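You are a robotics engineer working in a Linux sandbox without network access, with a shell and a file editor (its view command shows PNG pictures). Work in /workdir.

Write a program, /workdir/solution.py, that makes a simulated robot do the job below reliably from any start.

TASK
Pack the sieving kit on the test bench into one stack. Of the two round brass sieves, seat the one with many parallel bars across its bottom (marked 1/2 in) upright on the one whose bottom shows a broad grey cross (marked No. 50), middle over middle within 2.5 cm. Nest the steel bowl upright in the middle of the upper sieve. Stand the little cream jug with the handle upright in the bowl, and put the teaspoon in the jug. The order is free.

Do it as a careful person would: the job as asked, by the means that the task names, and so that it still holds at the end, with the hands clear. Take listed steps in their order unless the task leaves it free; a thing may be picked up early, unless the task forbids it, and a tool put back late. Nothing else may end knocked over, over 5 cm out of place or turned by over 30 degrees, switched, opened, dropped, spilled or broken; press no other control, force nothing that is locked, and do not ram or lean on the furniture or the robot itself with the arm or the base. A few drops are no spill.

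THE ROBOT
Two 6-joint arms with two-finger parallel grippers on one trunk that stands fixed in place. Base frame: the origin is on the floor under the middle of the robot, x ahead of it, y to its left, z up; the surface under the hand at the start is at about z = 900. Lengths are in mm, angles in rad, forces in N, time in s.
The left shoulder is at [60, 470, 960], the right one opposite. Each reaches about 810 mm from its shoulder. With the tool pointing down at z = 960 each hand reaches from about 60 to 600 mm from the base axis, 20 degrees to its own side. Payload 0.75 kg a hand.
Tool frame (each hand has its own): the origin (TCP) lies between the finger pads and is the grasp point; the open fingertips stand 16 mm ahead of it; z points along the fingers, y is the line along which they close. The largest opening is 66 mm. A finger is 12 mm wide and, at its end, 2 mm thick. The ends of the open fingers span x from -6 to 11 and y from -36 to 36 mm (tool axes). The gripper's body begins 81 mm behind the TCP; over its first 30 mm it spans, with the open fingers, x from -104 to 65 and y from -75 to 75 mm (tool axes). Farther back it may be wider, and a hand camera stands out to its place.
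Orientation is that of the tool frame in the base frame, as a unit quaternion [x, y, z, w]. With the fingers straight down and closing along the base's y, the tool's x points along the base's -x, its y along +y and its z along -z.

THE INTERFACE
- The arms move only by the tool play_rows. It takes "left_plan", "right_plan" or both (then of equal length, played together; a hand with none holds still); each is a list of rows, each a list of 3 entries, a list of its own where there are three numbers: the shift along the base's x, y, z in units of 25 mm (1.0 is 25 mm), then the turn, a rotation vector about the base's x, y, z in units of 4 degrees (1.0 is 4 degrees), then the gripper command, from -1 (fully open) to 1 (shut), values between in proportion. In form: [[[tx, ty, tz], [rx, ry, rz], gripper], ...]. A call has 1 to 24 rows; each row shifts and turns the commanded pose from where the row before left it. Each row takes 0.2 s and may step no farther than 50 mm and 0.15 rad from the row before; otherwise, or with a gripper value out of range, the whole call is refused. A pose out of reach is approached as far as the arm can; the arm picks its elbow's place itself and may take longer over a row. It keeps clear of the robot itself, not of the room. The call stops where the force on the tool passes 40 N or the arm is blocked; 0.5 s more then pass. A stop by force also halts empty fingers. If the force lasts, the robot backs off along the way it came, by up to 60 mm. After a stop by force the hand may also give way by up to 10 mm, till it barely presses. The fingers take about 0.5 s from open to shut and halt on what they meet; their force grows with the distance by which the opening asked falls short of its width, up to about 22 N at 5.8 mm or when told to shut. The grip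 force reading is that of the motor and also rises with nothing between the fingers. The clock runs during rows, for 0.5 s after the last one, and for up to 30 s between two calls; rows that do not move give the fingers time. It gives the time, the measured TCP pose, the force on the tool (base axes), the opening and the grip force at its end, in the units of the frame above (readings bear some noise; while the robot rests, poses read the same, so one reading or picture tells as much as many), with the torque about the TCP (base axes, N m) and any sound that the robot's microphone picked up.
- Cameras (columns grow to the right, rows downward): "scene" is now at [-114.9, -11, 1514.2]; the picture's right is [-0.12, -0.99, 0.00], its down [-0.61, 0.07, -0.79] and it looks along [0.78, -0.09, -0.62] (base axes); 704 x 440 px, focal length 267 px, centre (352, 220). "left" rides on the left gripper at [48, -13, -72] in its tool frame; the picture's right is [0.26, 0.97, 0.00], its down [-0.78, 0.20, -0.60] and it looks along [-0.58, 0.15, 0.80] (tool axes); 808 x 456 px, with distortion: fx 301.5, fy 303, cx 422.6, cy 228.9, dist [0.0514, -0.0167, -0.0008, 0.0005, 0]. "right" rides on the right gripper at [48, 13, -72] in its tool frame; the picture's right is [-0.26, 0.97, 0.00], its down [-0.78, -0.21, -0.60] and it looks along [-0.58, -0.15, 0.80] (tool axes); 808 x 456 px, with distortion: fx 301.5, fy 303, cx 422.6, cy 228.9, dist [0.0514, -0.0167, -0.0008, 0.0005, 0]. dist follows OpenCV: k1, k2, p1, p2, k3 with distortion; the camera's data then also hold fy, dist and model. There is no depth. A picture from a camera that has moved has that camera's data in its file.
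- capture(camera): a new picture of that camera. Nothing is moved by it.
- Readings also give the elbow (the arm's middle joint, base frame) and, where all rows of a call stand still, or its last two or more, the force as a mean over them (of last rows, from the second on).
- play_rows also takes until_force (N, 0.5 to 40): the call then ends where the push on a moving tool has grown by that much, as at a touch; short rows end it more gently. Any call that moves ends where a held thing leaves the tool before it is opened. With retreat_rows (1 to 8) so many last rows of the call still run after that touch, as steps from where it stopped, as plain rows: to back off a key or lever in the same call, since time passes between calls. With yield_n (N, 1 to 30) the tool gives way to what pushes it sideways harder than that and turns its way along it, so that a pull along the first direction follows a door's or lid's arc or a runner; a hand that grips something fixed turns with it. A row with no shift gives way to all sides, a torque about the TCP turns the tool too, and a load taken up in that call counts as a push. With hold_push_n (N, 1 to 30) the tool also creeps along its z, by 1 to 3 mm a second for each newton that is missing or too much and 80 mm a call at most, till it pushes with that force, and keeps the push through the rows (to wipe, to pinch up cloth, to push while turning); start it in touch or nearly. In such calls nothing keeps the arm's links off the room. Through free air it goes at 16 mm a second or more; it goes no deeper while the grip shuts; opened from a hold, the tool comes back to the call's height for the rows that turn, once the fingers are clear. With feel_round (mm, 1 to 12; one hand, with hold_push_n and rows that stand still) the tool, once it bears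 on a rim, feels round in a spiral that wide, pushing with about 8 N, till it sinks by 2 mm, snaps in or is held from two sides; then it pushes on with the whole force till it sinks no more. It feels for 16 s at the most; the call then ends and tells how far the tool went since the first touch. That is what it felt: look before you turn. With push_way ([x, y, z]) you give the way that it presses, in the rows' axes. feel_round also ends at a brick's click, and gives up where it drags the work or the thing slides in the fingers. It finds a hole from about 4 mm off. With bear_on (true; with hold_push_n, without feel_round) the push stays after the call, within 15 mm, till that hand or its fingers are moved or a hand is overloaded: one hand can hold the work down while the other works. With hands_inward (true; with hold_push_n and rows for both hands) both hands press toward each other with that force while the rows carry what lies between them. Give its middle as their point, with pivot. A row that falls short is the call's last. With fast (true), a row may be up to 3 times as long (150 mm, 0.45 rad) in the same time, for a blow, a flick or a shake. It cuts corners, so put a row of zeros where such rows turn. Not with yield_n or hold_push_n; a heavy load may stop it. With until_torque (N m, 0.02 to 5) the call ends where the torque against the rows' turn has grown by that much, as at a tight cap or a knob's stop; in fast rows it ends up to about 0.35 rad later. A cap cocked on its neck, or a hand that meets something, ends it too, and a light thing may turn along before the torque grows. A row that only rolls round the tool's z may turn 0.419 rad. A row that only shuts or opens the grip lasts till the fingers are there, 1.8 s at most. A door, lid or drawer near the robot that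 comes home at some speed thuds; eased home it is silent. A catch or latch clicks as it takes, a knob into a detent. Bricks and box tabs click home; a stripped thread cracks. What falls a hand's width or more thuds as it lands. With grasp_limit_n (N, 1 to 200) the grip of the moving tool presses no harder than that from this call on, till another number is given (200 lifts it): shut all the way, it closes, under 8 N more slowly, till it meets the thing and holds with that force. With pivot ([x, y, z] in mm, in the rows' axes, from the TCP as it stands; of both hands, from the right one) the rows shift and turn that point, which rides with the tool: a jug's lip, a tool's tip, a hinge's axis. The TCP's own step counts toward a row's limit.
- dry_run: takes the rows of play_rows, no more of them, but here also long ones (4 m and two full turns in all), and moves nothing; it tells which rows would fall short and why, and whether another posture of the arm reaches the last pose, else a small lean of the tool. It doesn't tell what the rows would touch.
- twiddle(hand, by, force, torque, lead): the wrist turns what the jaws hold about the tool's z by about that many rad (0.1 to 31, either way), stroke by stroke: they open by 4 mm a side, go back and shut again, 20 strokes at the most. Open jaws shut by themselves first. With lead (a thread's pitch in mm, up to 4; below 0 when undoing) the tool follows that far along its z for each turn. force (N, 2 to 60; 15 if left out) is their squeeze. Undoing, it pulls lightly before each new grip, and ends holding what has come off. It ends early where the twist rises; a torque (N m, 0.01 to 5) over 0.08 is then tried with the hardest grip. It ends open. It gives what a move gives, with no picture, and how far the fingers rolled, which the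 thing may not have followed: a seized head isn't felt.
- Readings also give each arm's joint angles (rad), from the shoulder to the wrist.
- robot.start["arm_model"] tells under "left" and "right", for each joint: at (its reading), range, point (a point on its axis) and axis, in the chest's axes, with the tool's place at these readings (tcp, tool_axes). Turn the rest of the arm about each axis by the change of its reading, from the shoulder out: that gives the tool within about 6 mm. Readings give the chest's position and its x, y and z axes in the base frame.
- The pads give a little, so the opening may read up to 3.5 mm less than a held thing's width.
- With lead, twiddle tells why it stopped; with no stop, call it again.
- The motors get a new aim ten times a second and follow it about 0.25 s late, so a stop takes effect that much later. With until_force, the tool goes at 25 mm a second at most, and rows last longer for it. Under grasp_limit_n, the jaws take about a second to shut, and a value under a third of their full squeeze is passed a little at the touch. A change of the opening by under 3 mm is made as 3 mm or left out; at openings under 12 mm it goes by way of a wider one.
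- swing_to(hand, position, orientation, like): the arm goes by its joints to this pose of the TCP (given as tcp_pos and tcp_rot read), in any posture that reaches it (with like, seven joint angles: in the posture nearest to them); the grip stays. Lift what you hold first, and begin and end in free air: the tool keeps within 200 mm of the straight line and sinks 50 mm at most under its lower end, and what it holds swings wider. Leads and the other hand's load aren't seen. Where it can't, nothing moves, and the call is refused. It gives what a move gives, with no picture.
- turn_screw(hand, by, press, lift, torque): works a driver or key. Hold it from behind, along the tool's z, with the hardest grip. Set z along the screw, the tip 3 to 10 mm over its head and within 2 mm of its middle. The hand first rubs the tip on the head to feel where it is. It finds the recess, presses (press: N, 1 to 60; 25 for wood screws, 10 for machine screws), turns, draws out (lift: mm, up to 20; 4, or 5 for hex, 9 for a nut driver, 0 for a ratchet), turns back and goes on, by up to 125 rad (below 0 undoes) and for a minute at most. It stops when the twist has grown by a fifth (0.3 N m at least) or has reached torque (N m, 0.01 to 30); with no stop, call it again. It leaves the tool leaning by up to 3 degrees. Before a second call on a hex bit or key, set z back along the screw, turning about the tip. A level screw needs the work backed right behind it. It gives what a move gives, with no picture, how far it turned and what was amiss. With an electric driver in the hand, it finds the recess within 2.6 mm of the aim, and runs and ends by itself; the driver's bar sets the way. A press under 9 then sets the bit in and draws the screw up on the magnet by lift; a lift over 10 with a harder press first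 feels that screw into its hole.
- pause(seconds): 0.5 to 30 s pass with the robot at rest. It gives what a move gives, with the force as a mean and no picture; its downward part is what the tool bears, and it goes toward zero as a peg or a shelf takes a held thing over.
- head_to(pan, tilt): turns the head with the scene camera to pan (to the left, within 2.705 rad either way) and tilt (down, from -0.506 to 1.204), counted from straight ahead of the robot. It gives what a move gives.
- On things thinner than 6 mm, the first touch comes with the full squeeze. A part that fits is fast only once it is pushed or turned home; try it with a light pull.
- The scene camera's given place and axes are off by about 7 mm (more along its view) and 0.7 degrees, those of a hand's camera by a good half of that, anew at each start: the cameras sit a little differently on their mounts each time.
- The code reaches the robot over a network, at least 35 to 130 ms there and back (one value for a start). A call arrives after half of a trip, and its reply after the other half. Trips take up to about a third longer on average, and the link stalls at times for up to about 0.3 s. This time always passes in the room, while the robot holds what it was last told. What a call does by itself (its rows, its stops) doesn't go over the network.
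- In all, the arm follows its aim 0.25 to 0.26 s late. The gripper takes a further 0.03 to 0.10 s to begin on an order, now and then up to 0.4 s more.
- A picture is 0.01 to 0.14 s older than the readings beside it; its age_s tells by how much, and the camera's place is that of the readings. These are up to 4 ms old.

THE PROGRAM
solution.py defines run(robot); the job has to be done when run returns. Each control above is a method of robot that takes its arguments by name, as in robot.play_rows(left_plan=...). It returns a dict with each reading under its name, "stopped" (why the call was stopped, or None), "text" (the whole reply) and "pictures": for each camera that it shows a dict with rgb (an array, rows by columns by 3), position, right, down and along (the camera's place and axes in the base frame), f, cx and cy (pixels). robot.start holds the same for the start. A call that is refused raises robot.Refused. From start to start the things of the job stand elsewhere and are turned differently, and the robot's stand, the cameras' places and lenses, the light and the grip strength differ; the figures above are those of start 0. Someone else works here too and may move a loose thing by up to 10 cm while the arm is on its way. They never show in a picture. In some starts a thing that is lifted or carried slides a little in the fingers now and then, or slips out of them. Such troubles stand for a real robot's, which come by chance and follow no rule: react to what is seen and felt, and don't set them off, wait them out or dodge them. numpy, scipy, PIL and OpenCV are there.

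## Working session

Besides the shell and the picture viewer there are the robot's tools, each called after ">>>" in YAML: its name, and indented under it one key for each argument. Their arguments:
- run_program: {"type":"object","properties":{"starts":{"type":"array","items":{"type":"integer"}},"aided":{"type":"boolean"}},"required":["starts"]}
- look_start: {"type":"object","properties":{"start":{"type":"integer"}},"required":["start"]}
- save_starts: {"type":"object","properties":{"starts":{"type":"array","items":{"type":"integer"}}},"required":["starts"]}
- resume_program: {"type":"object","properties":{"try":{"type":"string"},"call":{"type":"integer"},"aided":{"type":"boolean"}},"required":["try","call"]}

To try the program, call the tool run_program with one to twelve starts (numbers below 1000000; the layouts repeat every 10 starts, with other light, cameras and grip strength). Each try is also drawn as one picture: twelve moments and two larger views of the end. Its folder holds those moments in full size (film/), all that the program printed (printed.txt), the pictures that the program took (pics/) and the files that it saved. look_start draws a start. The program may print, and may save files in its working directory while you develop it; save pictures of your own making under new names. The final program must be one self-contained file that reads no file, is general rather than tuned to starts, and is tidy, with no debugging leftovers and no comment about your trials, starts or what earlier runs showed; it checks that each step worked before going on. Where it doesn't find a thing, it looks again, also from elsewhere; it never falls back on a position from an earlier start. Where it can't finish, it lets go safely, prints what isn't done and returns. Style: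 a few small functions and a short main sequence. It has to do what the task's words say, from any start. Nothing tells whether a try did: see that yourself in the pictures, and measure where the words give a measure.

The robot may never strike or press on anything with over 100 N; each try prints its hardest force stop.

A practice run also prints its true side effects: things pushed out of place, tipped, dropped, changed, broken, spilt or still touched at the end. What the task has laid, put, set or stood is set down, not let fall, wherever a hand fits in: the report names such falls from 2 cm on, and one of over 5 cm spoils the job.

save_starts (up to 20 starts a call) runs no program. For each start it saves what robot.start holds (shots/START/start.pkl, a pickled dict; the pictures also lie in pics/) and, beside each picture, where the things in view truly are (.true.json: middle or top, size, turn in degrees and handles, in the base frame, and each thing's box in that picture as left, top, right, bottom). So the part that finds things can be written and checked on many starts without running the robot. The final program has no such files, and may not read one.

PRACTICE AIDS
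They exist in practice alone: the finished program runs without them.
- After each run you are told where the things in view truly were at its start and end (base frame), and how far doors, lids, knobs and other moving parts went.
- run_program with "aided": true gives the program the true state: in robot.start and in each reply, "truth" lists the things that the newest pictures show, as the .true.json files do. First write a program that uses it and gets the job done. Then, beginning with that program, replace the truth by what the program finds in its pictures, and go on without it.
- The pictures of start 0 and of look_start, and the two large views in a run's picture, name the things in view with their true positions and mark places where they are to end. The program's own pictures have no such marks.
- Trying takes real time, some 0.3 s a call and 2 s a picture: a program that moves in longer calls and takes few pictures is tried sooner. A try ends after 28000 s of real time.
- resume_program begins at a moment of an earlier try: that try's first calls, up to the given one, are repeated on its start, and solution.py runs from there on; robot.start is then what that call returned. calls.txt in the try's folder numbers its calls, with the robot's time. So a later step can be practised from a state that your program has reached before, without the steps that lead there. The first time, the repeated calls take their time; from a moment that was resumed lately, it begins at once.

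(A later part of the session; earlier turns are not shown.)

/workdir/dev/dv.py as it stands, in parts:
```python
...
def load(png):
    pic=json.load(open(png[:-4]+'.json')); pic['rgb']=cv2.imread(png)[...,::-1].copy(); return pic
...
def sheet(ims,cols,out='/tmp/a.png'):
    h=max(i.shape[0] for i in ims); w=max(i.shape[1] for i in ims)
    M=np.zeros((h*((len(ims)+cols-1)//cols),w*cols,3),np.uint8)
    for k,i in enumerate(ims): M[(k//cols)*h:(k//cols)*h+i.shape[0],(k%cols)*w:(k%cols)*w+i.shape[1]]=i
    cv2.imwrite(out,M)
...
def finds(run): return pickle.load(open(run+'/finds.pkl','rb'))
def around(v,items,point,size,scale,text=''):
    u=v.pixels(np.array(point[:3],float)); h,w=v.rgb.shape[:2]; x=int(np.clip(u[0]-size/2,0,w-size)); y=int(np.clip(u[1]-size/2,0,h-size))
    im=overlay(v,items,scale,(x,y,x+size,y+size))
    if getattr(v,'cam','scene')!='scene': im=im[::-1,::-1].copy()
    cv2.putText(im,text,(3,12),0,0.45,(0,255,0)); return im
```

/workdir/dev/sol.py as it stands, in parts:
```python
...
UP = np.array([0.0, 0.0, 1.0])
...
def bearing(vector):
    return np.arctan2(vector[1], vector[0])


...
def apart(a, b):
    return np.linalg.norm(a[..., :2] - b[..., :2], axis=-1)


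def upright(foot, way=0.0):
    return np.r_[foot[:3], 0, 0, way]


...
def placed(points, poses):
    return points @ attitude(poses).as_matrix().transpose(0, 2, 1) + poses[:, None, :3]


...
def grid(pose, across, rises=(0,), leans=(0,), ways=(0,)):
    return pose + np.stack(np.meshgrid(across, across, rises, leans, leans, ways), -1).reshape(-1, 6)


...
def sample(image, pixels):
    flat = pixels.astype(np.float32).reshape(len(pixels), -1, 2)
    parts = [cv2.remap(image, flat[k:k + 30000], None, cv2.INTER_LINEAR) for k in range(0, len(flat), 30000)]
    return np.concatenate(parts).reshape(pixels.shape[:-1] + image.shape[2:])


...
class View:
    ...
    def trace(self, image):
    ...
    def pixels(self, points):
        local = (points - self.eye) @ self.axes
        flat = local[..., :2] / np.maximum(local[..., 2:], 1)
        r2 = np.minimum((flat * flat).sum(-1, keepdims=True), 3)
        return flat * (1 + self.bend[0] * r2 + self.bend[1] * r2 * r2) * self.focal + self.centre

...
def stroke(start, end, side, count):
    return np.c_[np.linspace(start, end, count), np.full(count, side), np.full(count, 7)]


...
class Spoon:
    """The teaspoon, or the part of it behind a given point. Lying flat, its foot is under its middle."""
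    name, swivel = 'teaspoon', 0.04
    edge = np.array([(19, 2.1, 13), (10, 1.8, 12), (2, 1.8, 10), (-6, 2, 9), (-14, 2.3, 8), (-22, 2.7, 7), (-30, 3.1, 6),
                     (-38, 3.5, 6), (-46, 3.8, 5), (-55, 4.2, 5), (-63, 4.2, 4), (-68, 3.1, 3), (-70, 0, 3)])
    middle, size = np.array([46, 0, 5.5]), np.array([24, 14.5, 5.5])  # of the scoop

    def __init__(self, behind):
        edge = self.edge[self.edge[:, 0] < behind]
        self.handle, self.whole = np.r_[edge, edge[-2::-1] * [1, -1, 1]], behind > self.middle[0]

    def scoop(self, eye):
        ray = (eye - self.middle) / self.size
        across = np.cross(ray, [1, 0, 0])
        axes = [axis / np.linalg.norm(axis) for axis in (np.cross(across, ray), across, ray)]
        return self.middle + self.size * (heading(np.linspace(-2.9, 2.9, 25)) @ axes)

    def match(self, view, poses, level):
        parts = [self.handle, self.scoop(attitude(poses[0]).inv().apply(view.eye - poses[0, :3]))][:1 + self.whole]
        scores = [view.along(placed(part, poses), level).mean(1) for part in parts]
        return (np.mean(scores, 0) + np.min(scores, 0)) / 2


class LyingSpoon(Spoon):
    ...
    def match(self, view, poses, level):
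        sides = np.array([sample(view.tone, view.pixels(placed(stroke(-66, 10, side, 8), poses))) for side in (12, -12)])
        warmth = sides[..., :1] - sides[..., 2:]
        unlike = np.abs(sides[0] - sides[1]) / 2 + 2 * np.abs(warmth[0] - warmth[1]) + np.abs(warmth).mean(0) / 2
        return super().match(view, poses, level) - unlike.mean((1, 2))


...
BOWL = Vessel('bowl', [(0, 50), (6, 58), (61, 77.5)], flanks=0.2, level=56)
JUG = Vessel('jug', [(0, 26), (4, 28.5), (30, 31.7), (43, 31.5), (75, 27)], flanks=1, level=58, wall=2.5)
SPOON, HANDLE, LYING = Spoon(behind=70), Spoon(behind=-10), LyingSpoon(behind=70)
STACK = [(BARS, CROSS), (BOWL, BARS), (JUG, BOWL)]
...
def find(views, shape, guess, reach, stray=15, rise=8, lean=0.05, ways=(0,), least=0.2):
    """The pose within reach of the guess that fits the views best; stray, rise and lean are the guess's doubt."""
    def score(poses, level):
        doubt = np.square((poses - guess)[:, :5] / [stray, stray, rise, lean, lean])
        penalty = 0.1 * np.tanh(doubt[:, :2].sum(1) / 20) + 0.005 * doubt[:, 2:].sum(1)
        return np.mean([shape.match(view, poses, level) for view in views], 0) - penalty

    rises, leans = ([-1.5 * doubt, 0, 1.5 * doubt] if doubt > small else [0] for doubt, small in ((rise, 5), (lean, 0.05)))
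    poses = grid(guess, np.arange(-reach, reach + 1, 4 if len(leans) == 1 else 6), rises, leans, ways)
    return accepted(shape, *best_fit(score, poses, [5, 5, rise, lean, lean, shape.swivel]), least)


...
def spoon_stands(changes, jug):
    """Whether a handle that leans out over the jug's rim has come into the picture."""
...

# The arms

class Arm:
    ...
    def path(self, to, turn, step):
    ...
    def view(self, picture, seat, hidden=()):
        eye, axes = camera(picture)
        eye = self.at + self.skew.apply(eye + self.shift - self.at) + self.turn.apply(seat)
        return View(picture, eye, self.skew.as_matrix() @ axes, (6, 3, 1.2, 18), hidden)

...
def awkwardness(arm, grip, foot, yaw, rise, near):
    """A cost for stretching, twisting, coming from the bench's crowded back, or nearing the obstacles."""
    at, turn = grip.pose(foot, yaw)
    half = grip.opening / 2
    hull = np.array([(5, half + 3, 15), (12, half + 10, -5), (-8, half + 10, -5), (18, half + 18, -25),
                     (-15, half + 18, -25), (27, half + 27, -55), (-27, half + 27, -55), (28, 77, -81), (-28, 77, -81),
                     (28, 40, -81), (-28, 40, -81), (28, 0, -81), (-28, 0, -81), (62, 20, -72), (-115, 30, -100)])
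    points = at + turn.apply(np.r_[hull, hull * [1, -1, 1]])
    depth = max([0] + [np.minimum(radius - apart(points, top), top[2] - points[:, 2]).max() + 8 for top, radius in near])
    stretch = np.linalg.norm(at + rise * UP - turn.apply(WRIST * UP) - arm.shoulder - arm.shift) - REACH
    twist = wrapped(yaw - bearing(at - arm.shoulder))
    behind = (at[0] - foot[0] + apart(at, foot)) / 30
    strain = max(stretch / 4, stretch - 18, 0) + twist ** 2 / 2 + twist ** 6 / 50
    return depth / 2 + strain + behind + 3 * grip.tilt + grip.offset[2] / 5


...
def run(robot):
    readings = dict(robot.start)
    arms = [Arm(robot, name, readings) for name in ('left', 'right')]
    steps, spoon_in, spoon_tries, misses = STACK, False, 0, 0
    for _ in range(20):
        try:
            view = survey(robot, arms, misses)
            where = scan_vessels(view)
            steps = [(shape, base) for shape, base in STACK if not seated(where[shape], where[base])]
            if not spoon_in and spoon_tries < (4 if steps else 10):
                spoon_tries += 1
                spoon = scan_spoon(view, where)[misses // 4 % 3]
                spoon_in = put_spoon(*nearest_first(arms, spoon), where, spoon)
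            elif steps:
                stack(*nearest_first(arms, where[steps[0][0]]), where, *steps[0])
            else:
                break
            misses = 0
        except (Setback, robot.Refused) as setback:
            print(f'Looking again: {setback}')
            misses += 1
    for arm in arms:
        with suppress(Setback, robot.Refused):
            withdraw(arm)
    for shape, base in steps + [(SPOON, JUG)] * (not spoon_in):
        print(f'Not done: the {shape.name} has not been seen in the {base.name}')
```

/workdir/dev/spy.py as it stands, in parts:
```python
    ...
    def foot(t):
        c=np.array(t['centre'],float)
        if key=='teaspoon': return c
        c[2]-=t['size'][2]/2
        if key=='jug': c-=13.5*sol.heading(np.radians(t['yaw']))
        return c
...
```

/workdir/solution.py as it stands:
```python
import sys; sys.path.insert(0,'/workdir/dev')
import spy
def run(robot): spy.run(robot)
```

```bash
cd /workdir; cat dev/digest.py; cat dev/seg.sh; cat dev/dv.py; cat dev/t32.py | head -80; cat runs/029_start59/printed.txt
```

```text
"""short digest of runs: final geometry from the last truth + worst things"""
import sys,pickle,numpy as np
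for d in sys.argv[1:]:
    L=pickle.load(open(d+'/log.pkl','rb')); T=[c[2]['truth'] for c in L if c[2].get('truth') and c[0]=='capture' and c[1]['camera']=='scene']
    if not T: print(d,'no truth'); continue
    T=T[-1]; g=lambda k:[t for t in T if k in t['name']]
    sv=sorted(g('sieve'),key=lambda t:t['centre'][2]); c=lambda t:np.array(t['centre'],float)
    try:
        b,j,s=g('weighing bowl')[0],g('jug')[0],g('teaspoon')[0]; ja=c(j)[:2]-13.5*np.array([np.cos(np.radians(j['yaw'])),np.sin(np.radians(j['yaw']))])
        print(d[5:],'calls',len(L),'sieve',(c(sv[1])-c(sv[0])).round(),'bowl',(c(b)-c(sv[1])).round(),'jug',(ja-c(b)[:2]).round(),round(c(j)[2]),'spoon',(c(s)-np.r_[ja,c(j)[2]]).round(),'tilts',[t['tilt'] for t in(sv[1],b,j,s)])
    except IndexError: print(d,'missing')
#!/bin/bash
# seg.sh run from to
awk -v a=$2 -v b=$3 '/^ #[0-9]/{n=substr($1,2)+0} n>=a&&n<=b' /workdir/runs/$1/notes.txt | grep -vE "\.scan|^ *scan |Looking|Lifting" | cut -c1-165 | sed 's/lean \[0 0 0\] //; s/  */ /g; s/\[ /[/g; s/ *$//; s/find //; s/'"'"'//g'
import sys; sys.path.insert(0,'/workdir/dev')
import numpy as np, cv2, json, pickle, glob, os
def load(png):
    pic=json.load(open(png[:-4]+'.json')); pic['rgb']=cv2.imread(png)[...,::-1].copy(); return pic
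class Spy:
    """records the lines that a match draws"""
    def __init__(s,v): s.v=v; s.L=[]
    def __getattr__(s,k): return getattr(s.v,k)
    def along(s,lines,level): s.L.append(s.v.pixels(lines)); return s.v.along(lines,level)
def overlay(v,items,scale=2,box=None,text=''):
    im=cv2.resize(np.clip(v.rgb,0,255).astype(np.uint8)[...,::-1],None,fx=scale,fy=scale,interpolation=cv2.INTER_CUBIC)
    for k,(shape,pose) in enumerate(items):
        s=Spy(v); shape.match(s,np.array([pose],float),2)
        for L in s.L:
            for u,w in L.reshape(-1,2):
                if abs(u)<3000 and abs(w)<3000: cv2.circle(im,(int(round((u+.5)*scale-.5)),int(round((w+.5)*scale-.5))),1,[(0,255,0),(0,0,255),(255,255,0),(255,0,255),(0,255,255)][k%5],-1)
    if box is not None: im=im[int(box[1]*scale):int(box[3]*scale),int(box[0]*scale):int(box[2]*scale)].copy()
    cv2.putText(im,text,(3,12),0,0.45,(0,255,0))
    return im
def sheet(ims,cols,out='/tmp/a.png'):
    h=max(i.shape[0] for i in ims); w=max(i.shape[1] for i in ims)
    M=np.zeros((h*((len(ims)+cols-1)//cols),w*cols,3),np.uint8)
    for k,i in enumerate(ims): M[(k//cols)*h:(k//cols)*h+i.shape[0],(k%cols)*w:(k%cols)*w+i.shape[1]]=i
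    cv2.imwrite(out,M)
_M={}
def png(run,n):
    if run not in _M:
        L=pickle.load(open(run+'/log.pkl','rb')); ns=[i for i,c in enumerate(L) if c[0]=='capture']
        fs=sorted(f for f in glob.glob(run+'/pics/*.png') if not os.path.basename(f).startswith('000'))
        _M[run]=dict(zip(ns,fs[-len(ns):]))
    return _M[run][n]
def view(run,d):
    import sol
    v=sol.View(load(png(run,d['n'])),d['eye'],d['axes'],(2,1.2,0.7,8) if d['cam']=='scene' else (6,3,1.2,18),d['hidden']); v.n=d['n']; v.cam=d['cam']; return v
def finds(run): return pickle.load(open(run+'/finds.pkl','rb'))
def around(v,items,point,size,scale,text=''):
    u=v.pixels(np.array(point[:3],float)); h,w=v.rgb.shape[:2]; x=int(np.clip(u[0]-size/2,0,w-size)); y=int(np.clip(u[1]-size/2,0,h-size))
    im=overlay(v,items,scale,(x,y,x+size,y+size))
    if getattr(v,'cam','scene')!='scene': im=im[::-1,::-1].copy()
    cv2.putText(im,text,(3,12),0,0.45,(0,255,0)); return im
import sys,glob,pickle,numpy as np,cv2
sys.path.insert(0,'/workdir/dev'); import dv,sol
from sol import *
C=[]
for d in sorted(glob.glob('runs/01[6-9]*')+glob.glob('runs/0[2-9]*')):
    try: F=dv.finds(d); L=pickle.load(open(d+'/log.pkl','rb'))
    except Exception: continue
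    for f in F:
        if f['kind']=='find' and f['shape']=='jug' and f['k']['reach']==60 and f['q']>0.45 and f['truth'] and f['truth'][1]['tilt']<10:
            v=f['views'][0]
            if np.linalg.norm(v['eye']-f['pose'][:3])>260: continue
            T=[t for n in range(v['n']+1) for t in (L[n][2].get('truth') or []) if 'spoon' in t['name']]
            if T: C.append((d,f,T[-1]['centre'][2]>950))
def mouth(v,pose,n=1):
    g=grid(upright(JUG.height*UP),np.arange(-24,24.1,1/n))[:,:3]; k=int(len(g)**.5)
    return sample(v.rgb,v.pixels(placed(g,pose[None])[0]).reshape(k,k,2)),apart(g,UP).reshape(k,k)
if __name__=='__main__':
    ims=[]
    for lab in(False,True):
        S=[c for c in C if c[2]==lab]; print(lab,len(S))
        for d,f,_ in S[::max(1,len(S)//18)][:18]:
            v=dv.view(d,f['views'][0]); im=dv.around(v,[],f['pose'][:3]+60*UP,260,0.5,d[5:8]+d[14:]); ims.append(im)
    dv.sheet(ims,9)
```

```bash
cd /workdir; cat > dev/t34.py <<'E'
"""spoon_stands on the finished stack"""
import sys,glob,pickle,numpy as np,cv2
sys.path.insert(0,'/workdir/dev'); import dv,sol
from sol import *
LAST={}
bf=sol.best_fit
def best_fit(*a,**k):
    r=bf(*a,**k); LAST['r']=r; return r
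sol.best_fit=best_fit
ims=[]
for d in sorted(glob.glob('runs/01[0-9]*')+glob.glob('runs/0[2-9]*')):
    try: F=dv.finds(d); L=pickle.load(open(d+'/log.pkl','rb'))
    except Exception as e: continue
    # last scan with the jug on the stack
    S=[f for f in F if f['kind']=='scan' and f['shape']=='jug' and f['pose'][2]>950]
    E=[f for f in F if f['kind']=='find' and f['shape']=='bowl' and f['k'].get('reach')==108 and len(f['views'])==1 and f['pose'][2]>950]
    if not S or not E: continue
    s=S[0]; E=[e for e in E if e['views'][0]['n']<s['views'][0]['n']]
    if not E: continue
    try:
        v=dv.view(d,s['views'][0]); e=dv.view(d,E[-1]['views'][0])
    except Exception as ex: print(d,ex); continue
    if np.abs(v.axes-e.axes).max()>0.003: print(d,'head moved'); continue
    T=[t for n in range(v.n+1) for t in (L[n][2].get('truth') or []) if 'spoon' in t['name']]
    lab=T[-1]['centre'][2]>980 if T else None
    jug=find([v],JUG,upright(s['pose']),10,stray=3,rise=0.1,lean=0.001,least=0)
    spoon_stands(v,jug); q0=LAST['r'][1]
    v.trace(v.tone-e.tone); spoon_stands(v,jug); p,q=LAST['r']
    print(d[5:],lab,'plain %.2f changes %.2f'%(q0,q),jug[:3].round(),flush=True)
    ims.append(dv.around(v,[],jug[:3]+70*UP,70,2.5,'%s %.2f'%(d[5:8]+d[14:],q)))
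dv.sheet(ims,9)
E
timeout 550 python dev/t34.py
```

```text
runs/018_start4 head moved
018_start5 True plain 0.73 changes 0.73 [407. -11. 958.]
018_start6 True plain 0.66 changes 0.57 [415. -27. 958.]
018_start7 True plain 0.70 changes 0.73 [493.  54. 958.]
018_start8 True plain 0.64 changes 0.63 [369. -25. 958.]
020_start40 True plain 0.72 changes 0.70 [455.  15. 958.]
020_start41 True plain 0.72 changes 0.71 [428.  34. 958.]
runs/020_start42 head moved
020_start43 True plain 0.73 changes 0.59 [392.  20. 958.]
020_start7 True plain 0.72 changes 0.85 [494.  56. 958.]
runs/022_start42 head moved
runs/024_start44 head moved
024_start48 True plain 0.68 changes 0.78 [397. -31. 958.]
025_start50 True plain 0.82 changes 0.85 [437.  19. 958.]
025_start51 True plain 0.78 changes 0.82 [436.  39. 958.]
025_start52 True plain 0.84 changes 0.80 [460. -33. 958.]
025_start53 True plain 0.74 changes 0.80 [389.  37. 958.]
025_start54 True plain 0.61 changes 0.62 [485.  34. 958.]
025_start58 False plain 0.65 changes 0.58 [382. -23. 958.]
runs/026_start58 head moved
029_start55 True plain 0.67 changes 0.71 [425. -13. 958.]
029_start57 True plain 0.71 changes 0.72 [480.  48. 958.]
029_start58 True plain 0.65 changes 0.51 [377. -34. 958.]
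029_start59 True plain 0.65 changes 0.59 [512.  -2. 958.]
029_start60 True plain 0.52 changes 0.60 [456.  23. 958.]
029_start62 True plain 0.59 changes 0.62 [435. -20. 958.]
```

```bash
cd /workdir; grep -n "No. 50" runs/029_start59/notes.txt | cut -c1-170 | head -20
```

```text
12:    scan ['s4'] No. 50 sieve q0.81 [490 -28 900]  lean [0 0 0] ERR [-2 -9  0] true [492 -19 900] tilt 0 yaw -82.0
19:    find ['s6'] No. 50 sieve q0.82 [491 -28 900] d[1 0 0] lean [0 0 0] ERR [-1 -9  0] true [492 -19 900] tilt 0 yaw -82.0
20:    find ['l7'] No. 50 sieve q0.74 [482 -38 904] d[ -9 -10   4] lean [-2  0  0] ERR [-10 -19   4] true [492 -19 900] tilt 0 yaw -82.0
81:    scan ['s56'] No. 50 sieve q0.75 [510   4 900]  lean [0 0 0] ERR [-1 -9  0] true [511  13 900] tilt 0 yaw -82.0
85:== stack ['left', 'right', '1/2 in sieve', 'No. 50 sieve']
87:    find ['s58'] No. 50 sieve q0.76 [511   4 900] d[1 0 0] lean [0 0 0] ERR [ 0 -9  0] true [511  13 900] tilt 0 yaw -82.0
88:    find ['r59'] No. 50 sieve q0.73 [505  26 900] d[-6 22  0] lean [1 0 0] ERR [-6 13  0] true [511  13 900] tilt 0 yaw -82.0
109:    find ['s76', 'r77'] No. 50 sieve q0.60 [511   4 900] d[0 0 0] lean [0 0 0] ERR [ 0 -9  0] true [511  13 900] tilt 0 yaw -82.0
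113:    find ['s80', 'r81'] No. 50 sieve q0.55 [511   4 900] d[0 0 0] lean [0 0 0] ERR [ 0 -9  0] true [511  13 900] tilt 0 yaw -82.0
117:    find ['s84', 'r85'] No. 50 sieve q0.49 [512   3 900] d[ 1 -1  0] lean [0 0 0] ERR [  1 -10   0] true [511  13 900] tilt 0 yaw -82.0
135:    scan ['s93'] No. 50 sieve q0.69 [515   4 900]  lean [0 0 0] ERR [ 4 -9  0] true [511  13 900] tilt 0 yaw -82.0
186:    scan ['s127'] No. 50 sieve q0.43 [505   4 900]  lean [0 0 0] ERR [-6 -9  0] true [511  13 900] tilt 0 yaw -82.0
239:    scan ['s163'] No. 50 sieve q0.47 [509   3 900]  lean [0 0 0] ERR [ -2 -10   0] true [511  13 900] tilt 0 yaw -82.0
```

```bash
cd /workdir; python - <<'E'
import pickle,numpy as np
L=pickle.load(open('runs/029_start59/log.pkl','rb'))
last=None
for n,c in enumerate(L[:60]):
    T=[t for t in (c[2].get('truth') or []) if 'sieve' in t['name']]
    s=[(t['name'][-12:],t['centre']) for t in T]
    if s and s!=last: print(n,c[0],s, c[2].get('left_tcp_pos'),c[2].get('right_tcp_pos')); last=s
E
```

```text
0 start [('test sieve', [515.0, 219.0, 926.0]), ('test sieve', [492.0, -19.0, 926.0])] [300.4, 469.8, 1159.1] [315.2, -275.8, 1162.4]
19 play_rows [('test sieve', [515.0, 219.0, 926.0]), ('test sieve', [511.0, 13.0, 926.0])] [313.1, -20.9, 1123.1] [419.3, -169.4, 969.3]
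```

View /tmp/a.png

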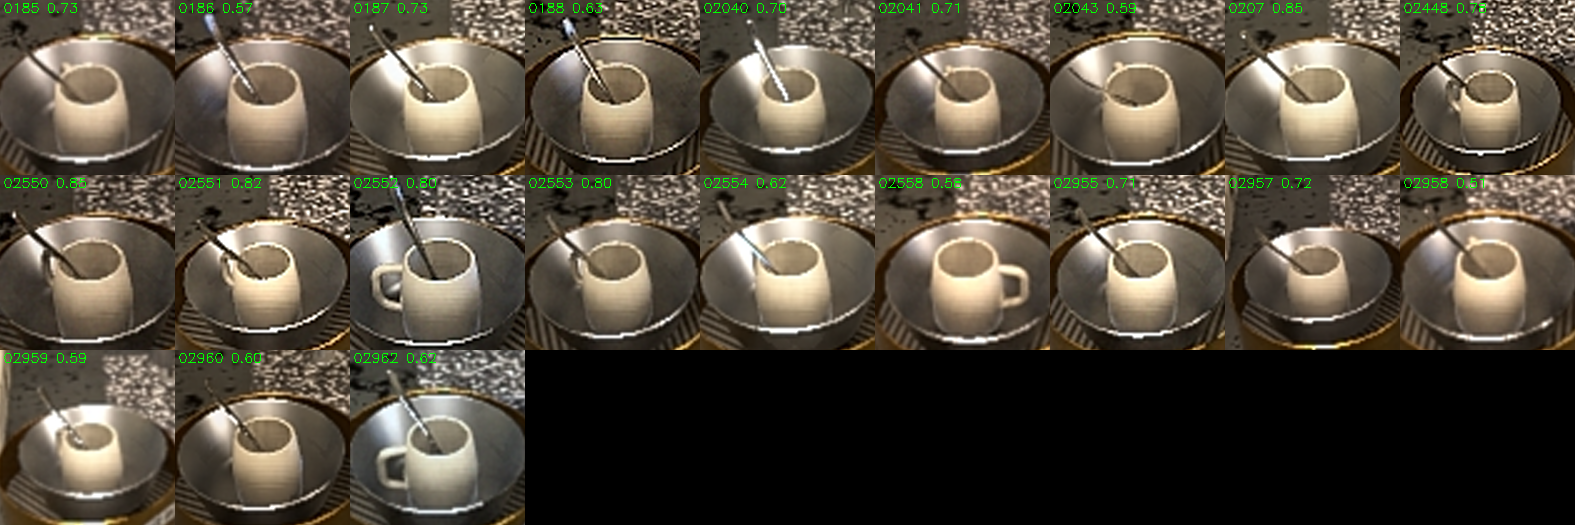

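```bash
cd /workdir; cat dev/t33.py; cat > dev/t35.py <<'E'
"""collect head-view mouths"""
import sys,glob,pickle,numpy as np,cv2
sys.path.insert(0,'/workdir/dev'); import dv,sol
from sol import *
C=[]
for d in sorted(glob.glob('runs/01[0-9]*')+glob.glob('runs/0[2-9]*')):
    try: F=dv.finds(d); L=pickle.load(open(d+'/log.pkl','rb'))
    except Exception as e: continue
    for s in F:
        if s['kind']=='scan' and s['shape']=='jug' and s['truth'] and s['truth'][1]['tilt']<10 and np.linalg.norm(s['truth'][0]-s['pose'][:3])<30:
            n=s['views'][0]['n']
            T=[t for k in range(n+1) for t in (L[k][2].get('truth') or []) if 'spoon' in t['name']]
            if not T: continue
            lab=T[-1]['centre'][2]>950 and np.linalg.norm(np.array(T[-1]['centre'])[:2]-s['truth'][0][:2])<40
            try: v=dv.view(d,s['views'][0])
            except Exception: continue
            jug=find([v],JUG,upright(s['pose']),6,stray=3,rise=3,lean=0.001,least=0)
            C.append((d,s['views'][0],jug,lab,s['pose']))
pickle.dump(C,open('/tmp/mouths.pkl','wb')); print(len(C),sum(c[3] for c in C))
E
timeout 570 python dev/t35.py
```

```text
import sys; sys.path.insert(0,'/workdir/dev')
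from t32 import *
def inside(view,jug,k,R):
    mouth=grid(upright(JUG.height*UP),np.arange(-R,R+1))[:,:3]
    shade=np.log(sample(view.rgb,view.pixels(placed(mouth,upright(jug,bearing(jug[:3]-view.eye))[None]))).mean(-1)+8.).reshape(2*R+1,-1)
    ridge=np.abs(shade[2*k:]+shade[:-2*k]-2*shade[k:-k])*(apart(mouth,UP).reshape(2*R+1,-1)[k:-k]<R-k+1)
    return ridge.max(0)[k+2:-k-2].mean()
V=[(dv.view(d,f['views'][0]),f['pose'],l) for d,f,l in C]
for k,R in((2,20),(3,20),(3,22),(4,22)):
  for lab in(False,True):
    print(k,R,lab,sorted(round(float(inside(v,p,k,R)),2) for v,p,l in V if l==lab))
206 140
```

```bash
cd /workdir; cat > dev/t36.py <<'E'
import sys,glob,pickle,numpy as np,cv2
sys.path.insert(0,'/workdir/dev'); import dv,sol
from sol import *
C=pickle.load(open('/tmp/mouths.pkl','rb'))
V=[(d,dv.view(d,f),jug,lab,raw) for d,f,jug,lab,raw in C]
def inside(view,jug,k,R):
    mouth=grid(upright(JUG.height*UP),np.arange(-R,R+1))[:,:3]
    shade=np.log(sample(view.rgb,view.pixels(placed(mouth,upright(jug,bearing(jug[:3]-view.eye))[None]))).mean(-1)+8.).reshape(2*R+1,-1)
    ridge=np.abs(shade[2*k:]+shade[:-2*k]-2*shade[k:-k])*(apart(mouth,UP).reshape(2*R+1,-1)[k:-k]<R-k+1)
    return ridge.max(0)[k+2:-k-2].mean()
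if __name__=='__main__':
  for k,R in((3,20),(4,20),(4,22),(5,20)):
    for st in (0,1):
      for lab in(False,True):
        S=sorted(round(float(inside(v,p,k,R)),2) for d,v,p,l,_ in V if l==lab and (p[2]>940)==st)
        print(k,R,'stack' if st else 'bench',lab,len(S),S[:8],S[len(S)//2] if S else '',S[-8:])
  ims=[]
  for lab in(False,True):
    S=sorted([(inside(v,p,4,20),d,v,p) for d,v,p,l,_ in V if l==lab],key=lambda s:s[0] if lab else -s[0])[:18]
    ims+=[dv.around(v,[],p[:3]+70*UP,44,4,'%s %.2f'%(d[5:8]+d[14:],q)) for q,d,v,p in S]
  dv.sheet(ims,9)
E
timeout 570 python dev/t36.py
```

```text
3 20 bench False 64 [0.06, 0.06, 0.07, 0.07, 0.07, 0.07, 0.07, 0.08] 0.09 [0.13, 0.13, 0.13, 0.13, 0.13, 0.14, 0.14, 0.15]
3 20 bench True 115 [0.1, 0.11, 0.11, 0.14, 0.15, 0.17, 0.18, 0.19] 0.34 [0.76, 0.78, 0.79, 0.84, 1.07, 1.08, 1.11, 1.38]
3 20 stack False 2 [0.07, 0.11] 0.11 [0.07, 0.11]
3 20 stack True 25 [0.16, 0.2, 0.2, 0.2, 0.2, 0.24, 0.29, 0.3] 0.63 [0.82, 1.0, 1.01, 1.06, 1.2, 1.42, 1.49, 1.54]
4 20 bench False 64 [0.06, 0.07, 0.08, 0.08, 0.08, 0.08, 0.09, 0.09] 0.11 [0.15, 0.16, 0.16, 0.16, 0.16, 0.17, 0.17, 0.18]
4 20 bench True 115 [0.11, 0.12, 0.12, 0.14, 0.14, 0.19, 0.21, 0.22] 0.4 [0.86, 0.88, 0.91, 0.98, 1.18, 1.18, 1.21, 1.55]
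4 20 stack False 2 [0.08, 0.13] 0.13 [0.08, 0.13]
4 20 stack True 25 [0.21, 0.24, 0.24, 0.27, 0.27, 0.29, 0.32, 0.35] 0.73 [0.86, 0.86, 1.04, 1.25, 1.31, 1.43, 1.49, 1.71]
4 22 bench False 64 [0.09, 0.09, 0.1, 0.11, 0.11, 0.11, 0.12, 0.12] 0.16 [0.22, 0.22, 0.22, 0.22, 0.22, 0.24, 0.28, 0.32]
4 22 bench True 115 [0.23, 0.24, 0.24, 0.24, 0.24, 0.25, 0.27, 0.27] 0.45 [0.91, 0.96, 1.03, 1.06, 1.27, 1.27, 1.31, 1.52]
4 22 stack False 2 [0.14, 0.14] 0.14 [0.14, 0.14]
4 22 stack True 25 [0.23, 0.28, 0.29, 0.32, 0.36, 0.38, 0.39, 0.39] 0.8 [0.95, 0.96, 1.15, 1.31, 1.43, 1.45, 1.51, 1.73]
5 20 bench False 64 [0.08, 0.08, 0.09, 0.09, 0.1, 0.1, 0.1, 0.1] 0.13 [0.18, 0.18, 0.18, 0.18, 0.19, 0.19, 0.19, 0.2]
5 20 bench True 115 [0.1, 0.12, 0.12, 0.14, 0.14, 0.2, 0.22, 0.23] 0.42 [0.92, 0.95, 0.96, 0.98, 1.21, 1.21, 1.24, 1.62]
5 20 stack False 2 [0.09, 0.13] 0.13 [0.09, 0.13]
5 20 stack True 25 [0.23, 0.26, 0.28, 0.29, 0.31, 0.31, 0.37, 0.4] 0.69 [0.85, 0.87, 1.01, 1.21, 1.3, 1.35, 1.43, 1.68]
```

View /tmp/a.png

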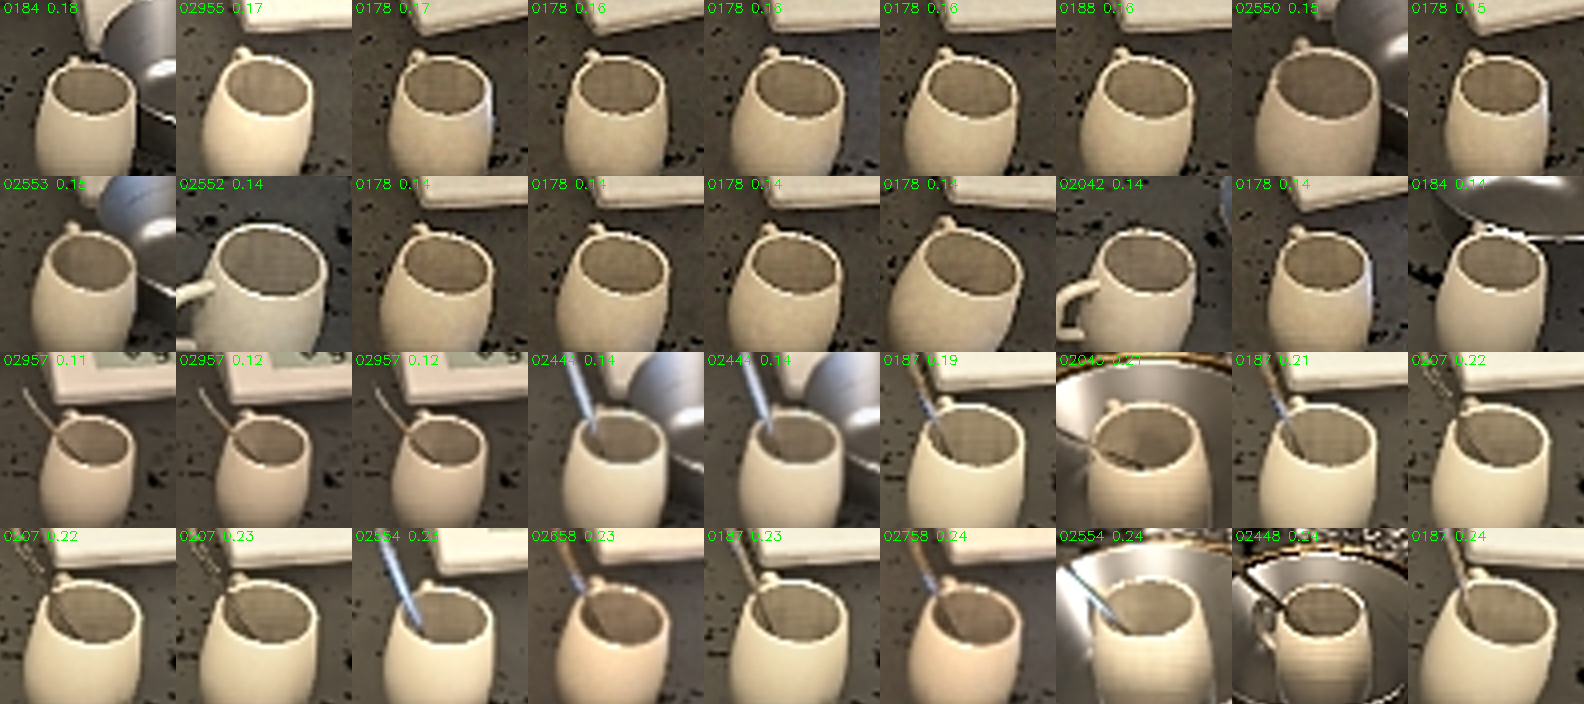

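```bash
cd /workdir; cp dev/sol.py dev/sol_v7.py; python - <<'E'
s=open('dev/sol.py').read()
def rep(a,b):
    global s
    assert s.count(a)==1,a
    s=s.replace(a,b)
rep('''# The arms
''','''def spoon_shows(view, jug):
    """Whether a streak crosses the otherwise plain mouth of the jug."""
    jug = find([view], JUG, upright(jug, bearing(jug[:3] - view.eye)), 6, stray=3, rise=3, lean=0.001)
    mouth = grid(upright(JUG.height * UP), np.arange(-20, 21))[:, :3]
    grey = np.log(sample(view.rgb, view.pixels(placed(mouth, jug[None]))).mean(-1) + 8.0).reshape(41, 41)
    streaks = np.abs(grey[8:] + grey[:-8] - 2 * grey[4:-4]) * (apart(mouth, UP).reshape(41, 41)[4:-4] < 17)
    return streaks.max(0)[6:-6].mean() > 0.17


# The arms
''')
rep('''    steps, spoon_in, spoon_tries, misses = STACK, False, 0, 0
''','''    steps, spoon_in, jolted, spoon_tries, misses = STACK, False, False, 0, 0
''')
rep('''            if not spoon_in and spoon_tries''','''            if jolted and not steps:
                spoon_in, jolted = spoon_in and spoon_shows(view, where[JUG]), False
            if not spoon_in and spoon_tries''')
rep('''            misses += 1
''','''            jolted, misses = jolted or steps == [(JUG, BOWL)], misses + 1
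''')
rep("[(SPOON, JUG)] * (not spoon_in)","[(SPOON, JUG)] * (jolted or not spoon_in)")
rep('''    edge = np.array([(19, 2.1, 13), (10, 1.8, 12), (2, 1.8, 10), (-6, 2, 9), (-14, 2.3, 8), (-22, 2.7, 7), (-30, 3.1, 6),
                     (-38, 3.5, 6), (-46, 3.8, 5), (-55, 4.2, 5), (-63, 4.2, 4), (-68, 3.1, 3), (-70, 0, 3)])''',
'''    edge = np.array([(19, 2.1, 13), (10, 1.8, 12), (2, 1.8, 10), (-6, 2, 9), (-14, 2.3, 8), (-22, 2.7, 7),
                     (-30, 3.1, 6), (-38, 3.5, 6), (-46, 3.8, 5), (-55, 4.2, 5), (-63, 4.2, 4), (-68, 3.1, 3),
                     (-70, 0, 3)])''')
rep('''        sides = np.array([sample(view.tone, view.pixels(placed(stroke(-66, 10, side, 8), poses))) for side in (12, -12)])
''','''        lines = [placed(stroke(-66, 10, side, 8), poses) for side in (12, -12)]
        sides = np.array([sample(view.tone, view.pixels(line)) for line in lines])
''')
rep('''    rises, leans = ([-1.5 * doubt, 0, 1.5 * doubt] if doubt > small else [0] for doubt, small in ((rise, 5), (lean, 0.05)))
''','''    rises = [-1.5 * rise, 0, 1.5 * rise] if rise > 5 else [0]
    leans = [-1.5 * lean, 0, 1.5 * lean] if lean > 0.05 else [0]
''')
open('dev/sol.py','w').write(s)
E
awk 'length>120{print FILENAME": "FNR": "$0}' dev/sol.py; cat > dev/t37.py <<'E'
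import sys,pickle,numpy as np
sys.path.insert(0,'/workdir/dev'); import dv,sol
C=pickle.load(open('/tmp/mouths.pkl','rb'))
from collections import Counter
R=Counter((bool(raw[2]>940),bool(lab),bool(sol.spoon_shows(dv.view(d,f),raw))) for d,f,jug,lab,raw in C if raw[2]>940 or not lab)
print('(stack,label,says)',sorted(R.items()))
E
python dev/t37.py
```

```text
dev/sol.py: 600:     depth = max([0] + [np.minimum(radius - apart(points, top), top[2] - points[:, 2]).max() + 8 for top, radius in near])
dev/sol.py: 609:     """The best grip, with the yaws for taking the vessel and for setting it down; no finger may meet the jug's handle."""
dev/sol.py: 611:         return min((awkwardness(arm, grip, foot, yaw, carry - foot[2], near) + handle * np.sin(yaw - foot[5]) ** 12, yaw)
(stack,label,says) [((False, False, False), 62), ((False, False, True), 2), ((True, False, False), 2), ((True, True, True), 25)]
```

```bash
cd /workdir; python - <<'E'
s=open('dev/sol.py').read()
def rep(a,b):
    global s
    assert s.count(a)==1,a
    s=s.replace(a,b)
rep('''    depth = max([0] + [np.minimum(radius - apart(points, top), top[2] - points[:, 2]).max() + 8 for top, radius in near])
''','''    depths = [np.minimum(radius - apart(points, top), top[2] - points[:, 2]).max() + 8 for top, radius in near]
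''')
rep("    return depth / 2 + strain","    return max([0] + depths) / 2 + strain")
rep('''    """The best grip, with the yaws for taking the vessel and for setting it down; no finger may meet the jug's handle."""
    def best_yaw(grip, foot, near=(), handle=0):
        return min((awkwardness(arm, grip, foot, yaw, carry - foot[2], near) + handle * np.sin(yaw - foot[5]) ** 12, yaw)
                   for yaw in np.radians(np.arange(-180, 180, 10)))
''','''    """The best grip, with the yaws for taking the vessel and setting it down; no finger may meet the jug's handle."""
    def best_yaw(grip, foot, near=(), handle=0):
        yaws = np.radians(np.arange(-180, 180, 10))
        costs = [awkwardness(arm, grip, foot, yaw, carry - foot[2], near) for yaw in yaws]
        return min(zip(costs + handle * np.sin(yaws - foot[5]) ** 12, yaws))
''')
open('dev/sol.py','w').write(s)
E
awk 'length>120{print FILENAME": "FNR": "$0}' dev/sol.py; python -m pyflakes dev/sol.py 2>&1 | head; cat dev/mock.py | head -40; timeout 500 python dev/mock.py 0 4 2>&1 | tail -20 | cut -c1-200
```

```text
python3.13: No module named pyflakes
import sys; sys.path.insert(0,'/workdir/dev')
import sol, pickle, json, numpy as np
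from scipy.spatial.transform import Rotation as Rot
class Mock:
    class Refused(Exception): pass
    def __init__(s,n): s.start=pickle.load(open('/workdir/shots/%d/start.pkl'%n,'rb')); s.r={k:v for k,v in s.start.items() if k!='pictures'}; s.calls=0; s.worst=0; s.where=[]
    def head_to(s,**k): return s.r
    def capture(s,camera): return dict(pictures=s.start['pictures'])
    def play_rows(s,**k):
        s.calls+=1; s.r['stopped']=None
        if 'hold_push_n' in k:
            h='left' if 'left_plan' in k else 'right'; s.r[h+'_tcp_pos']=np.array(s.r[h+'_tcp_pos'])-[0,0,14]
        for h in('left','right'):
            assert len(k.get(h+'_plan',[]))<=24
            for t,w,g in k.get(h+'_plan',[]):
                assert np.linalg.norm(t)<=2 and np.radians(np.linalg.norm(w)*4)<=0.15,(t,w)
                s.r[h+'_tcp_pos']=np.array(s.r[h+'_tcp_pos'])+25*np.array(t); R=Rot.from_rotvec(np.radians(w)*4)*Rot.from_quat(s.r[h+'_tcp_rot']); s.r[h+'_tcp_rot']=R.as_quat(); s.r[h+'_finger_gap']=max((1-g)*33,s.width)
                sh=np.array([60,470 if h=='left' else -470,960]); W=s.r[h+'_tcp_pos']-R.apply([0,0,200])-sh; d=np.linalg.norm(W)
                el=np.arctan2(W[2],np.hypot(*W[:2]))-np.arccos(np.clip((d*d+306**2-301**2)/(2*d*306),-1,1)); fore=np.r_[np.cos(el)*W[:2]/np.hypot(*W[:2]),np.sin(el)]
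                pitch=np.degrees(np.arccos(fore@R.apply([0,0,1])))
                if (d>592 or pitch>122) and not any(w[1]==s.calls for w in s.where): s.where.append((h[0],s.calls,tuple(s.r[h+'_tcp_pos'].round().astype(int).tolist()),round(d),round(pitch)))
            if h+'_plan' in k and V: print(s.calls,h,s.r[h+'_tcp_pos'].round(),round(d),round(pitch),np.degrees((R*sol.DOWN.inv()).as_euler('ZXY')).round())
        return s.r
    width=5
V='-v' in sys.argv
sol.find=lambda view,shape,guess,*a,**k: guess.copy()
sol.Arm.calibrate=lambda *a:None
pl=sol.plan
def plan(arm,shape,*a):
    r=pl(arm,shape,*a); print(' ',shape.name,r[0].offset,np.degrees([r[0].tilt,r[1],r[2]]).round(),end=' |'); Mock.width=60 if shape is sol.JUG else 5; return r
sol.plan=plan
def truth_where(n,stage):
    T=json.load(open('/workdir/shots/%d/pics/000_scene.true.json'%n)); T=T['things'] if isinstance(T,dict) else T
    return T
L={0:[(447,255),(450,13),(445,-297),(412,-200,0),(410,-115,0)],1:[(427,249),(430,30),(400,-377),(381,-224,3),(410,-115,0)],2:[(480,210),(442,-18),(438,-396),(394,-242,98),(460,-165,0)],3:[(451,265),(401,28),(445,-297),(412,-200,0),(427,-114,-2)],4:[(530,260),(496,23),(545,-297),(512,-200,0),(469,-138,180)],5:[(427,200),(423,-19),(388,-403),(412,-250,0),(445,-174,171)],6:[(430,210),(421,-28),(399,-454),(412,-250,0),(438,-176,1)],7:[(455,266),(484,40),(452,-395),(465,-216,4),(460,-115,0)],8:[(422,214),(395,-25),(389,-426),(412,-250,0),(410,-165,0)],9:[(515,219),(492,-19),(458,-425),(462,-250,0),(460,-165,0)]}
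st=sol.stack
def stack(arm,watcher,where,shape,base):
    st(arm,watcher,where,shape,base); W[shape]=np.r_[W[sol.CROSS][:2],900+shape.level,0,0,0]
sol.stack=stack
sol.spoon_stands=lambda *a: True
0  1/2 in sieve (0, -99, 30) [   0.  -80. -100.] |  bowl (0, 74, 53) [30. 70. 90.] |  jug (-1, 0, 39) [35. 30. 50.] |91 
     [('l', 49, (353, 30, 1090), 602, 109)]
4  1/2 in sieve (0, -99, 30) [   0.  -70. -110.] |  bowl (0, 74, 53) [42. 70. 80.] |  jug (-1, 0, 56) [50. 30. 50.] |90 
     [('r', 17, (509, -138, 1046), 598, 99), ('l', 48, (403, 57, 1090), 604, 109)]
```

```bash
cd /workdir; python - <<'E'
import ast,re
s=open('dev/sol.py').read(); t=ast.parse(s)
names=[n.name for n in ast.walk(t) if isinstance(n,(ast.FunctionDef,ast.ClassDef))]+[n.id for n in ast.walk(t) if isinstance(n,ast.Name) and isinstance(n.ctx,ast.Store)]
print([n for n in set(names) if len(re.findall(r'\b'+n+r'\b',s))<2])
E
cp dev/sol.py solution.py; cp dev/sol.py dev/sol_v8.py
```

```text
['run']
```

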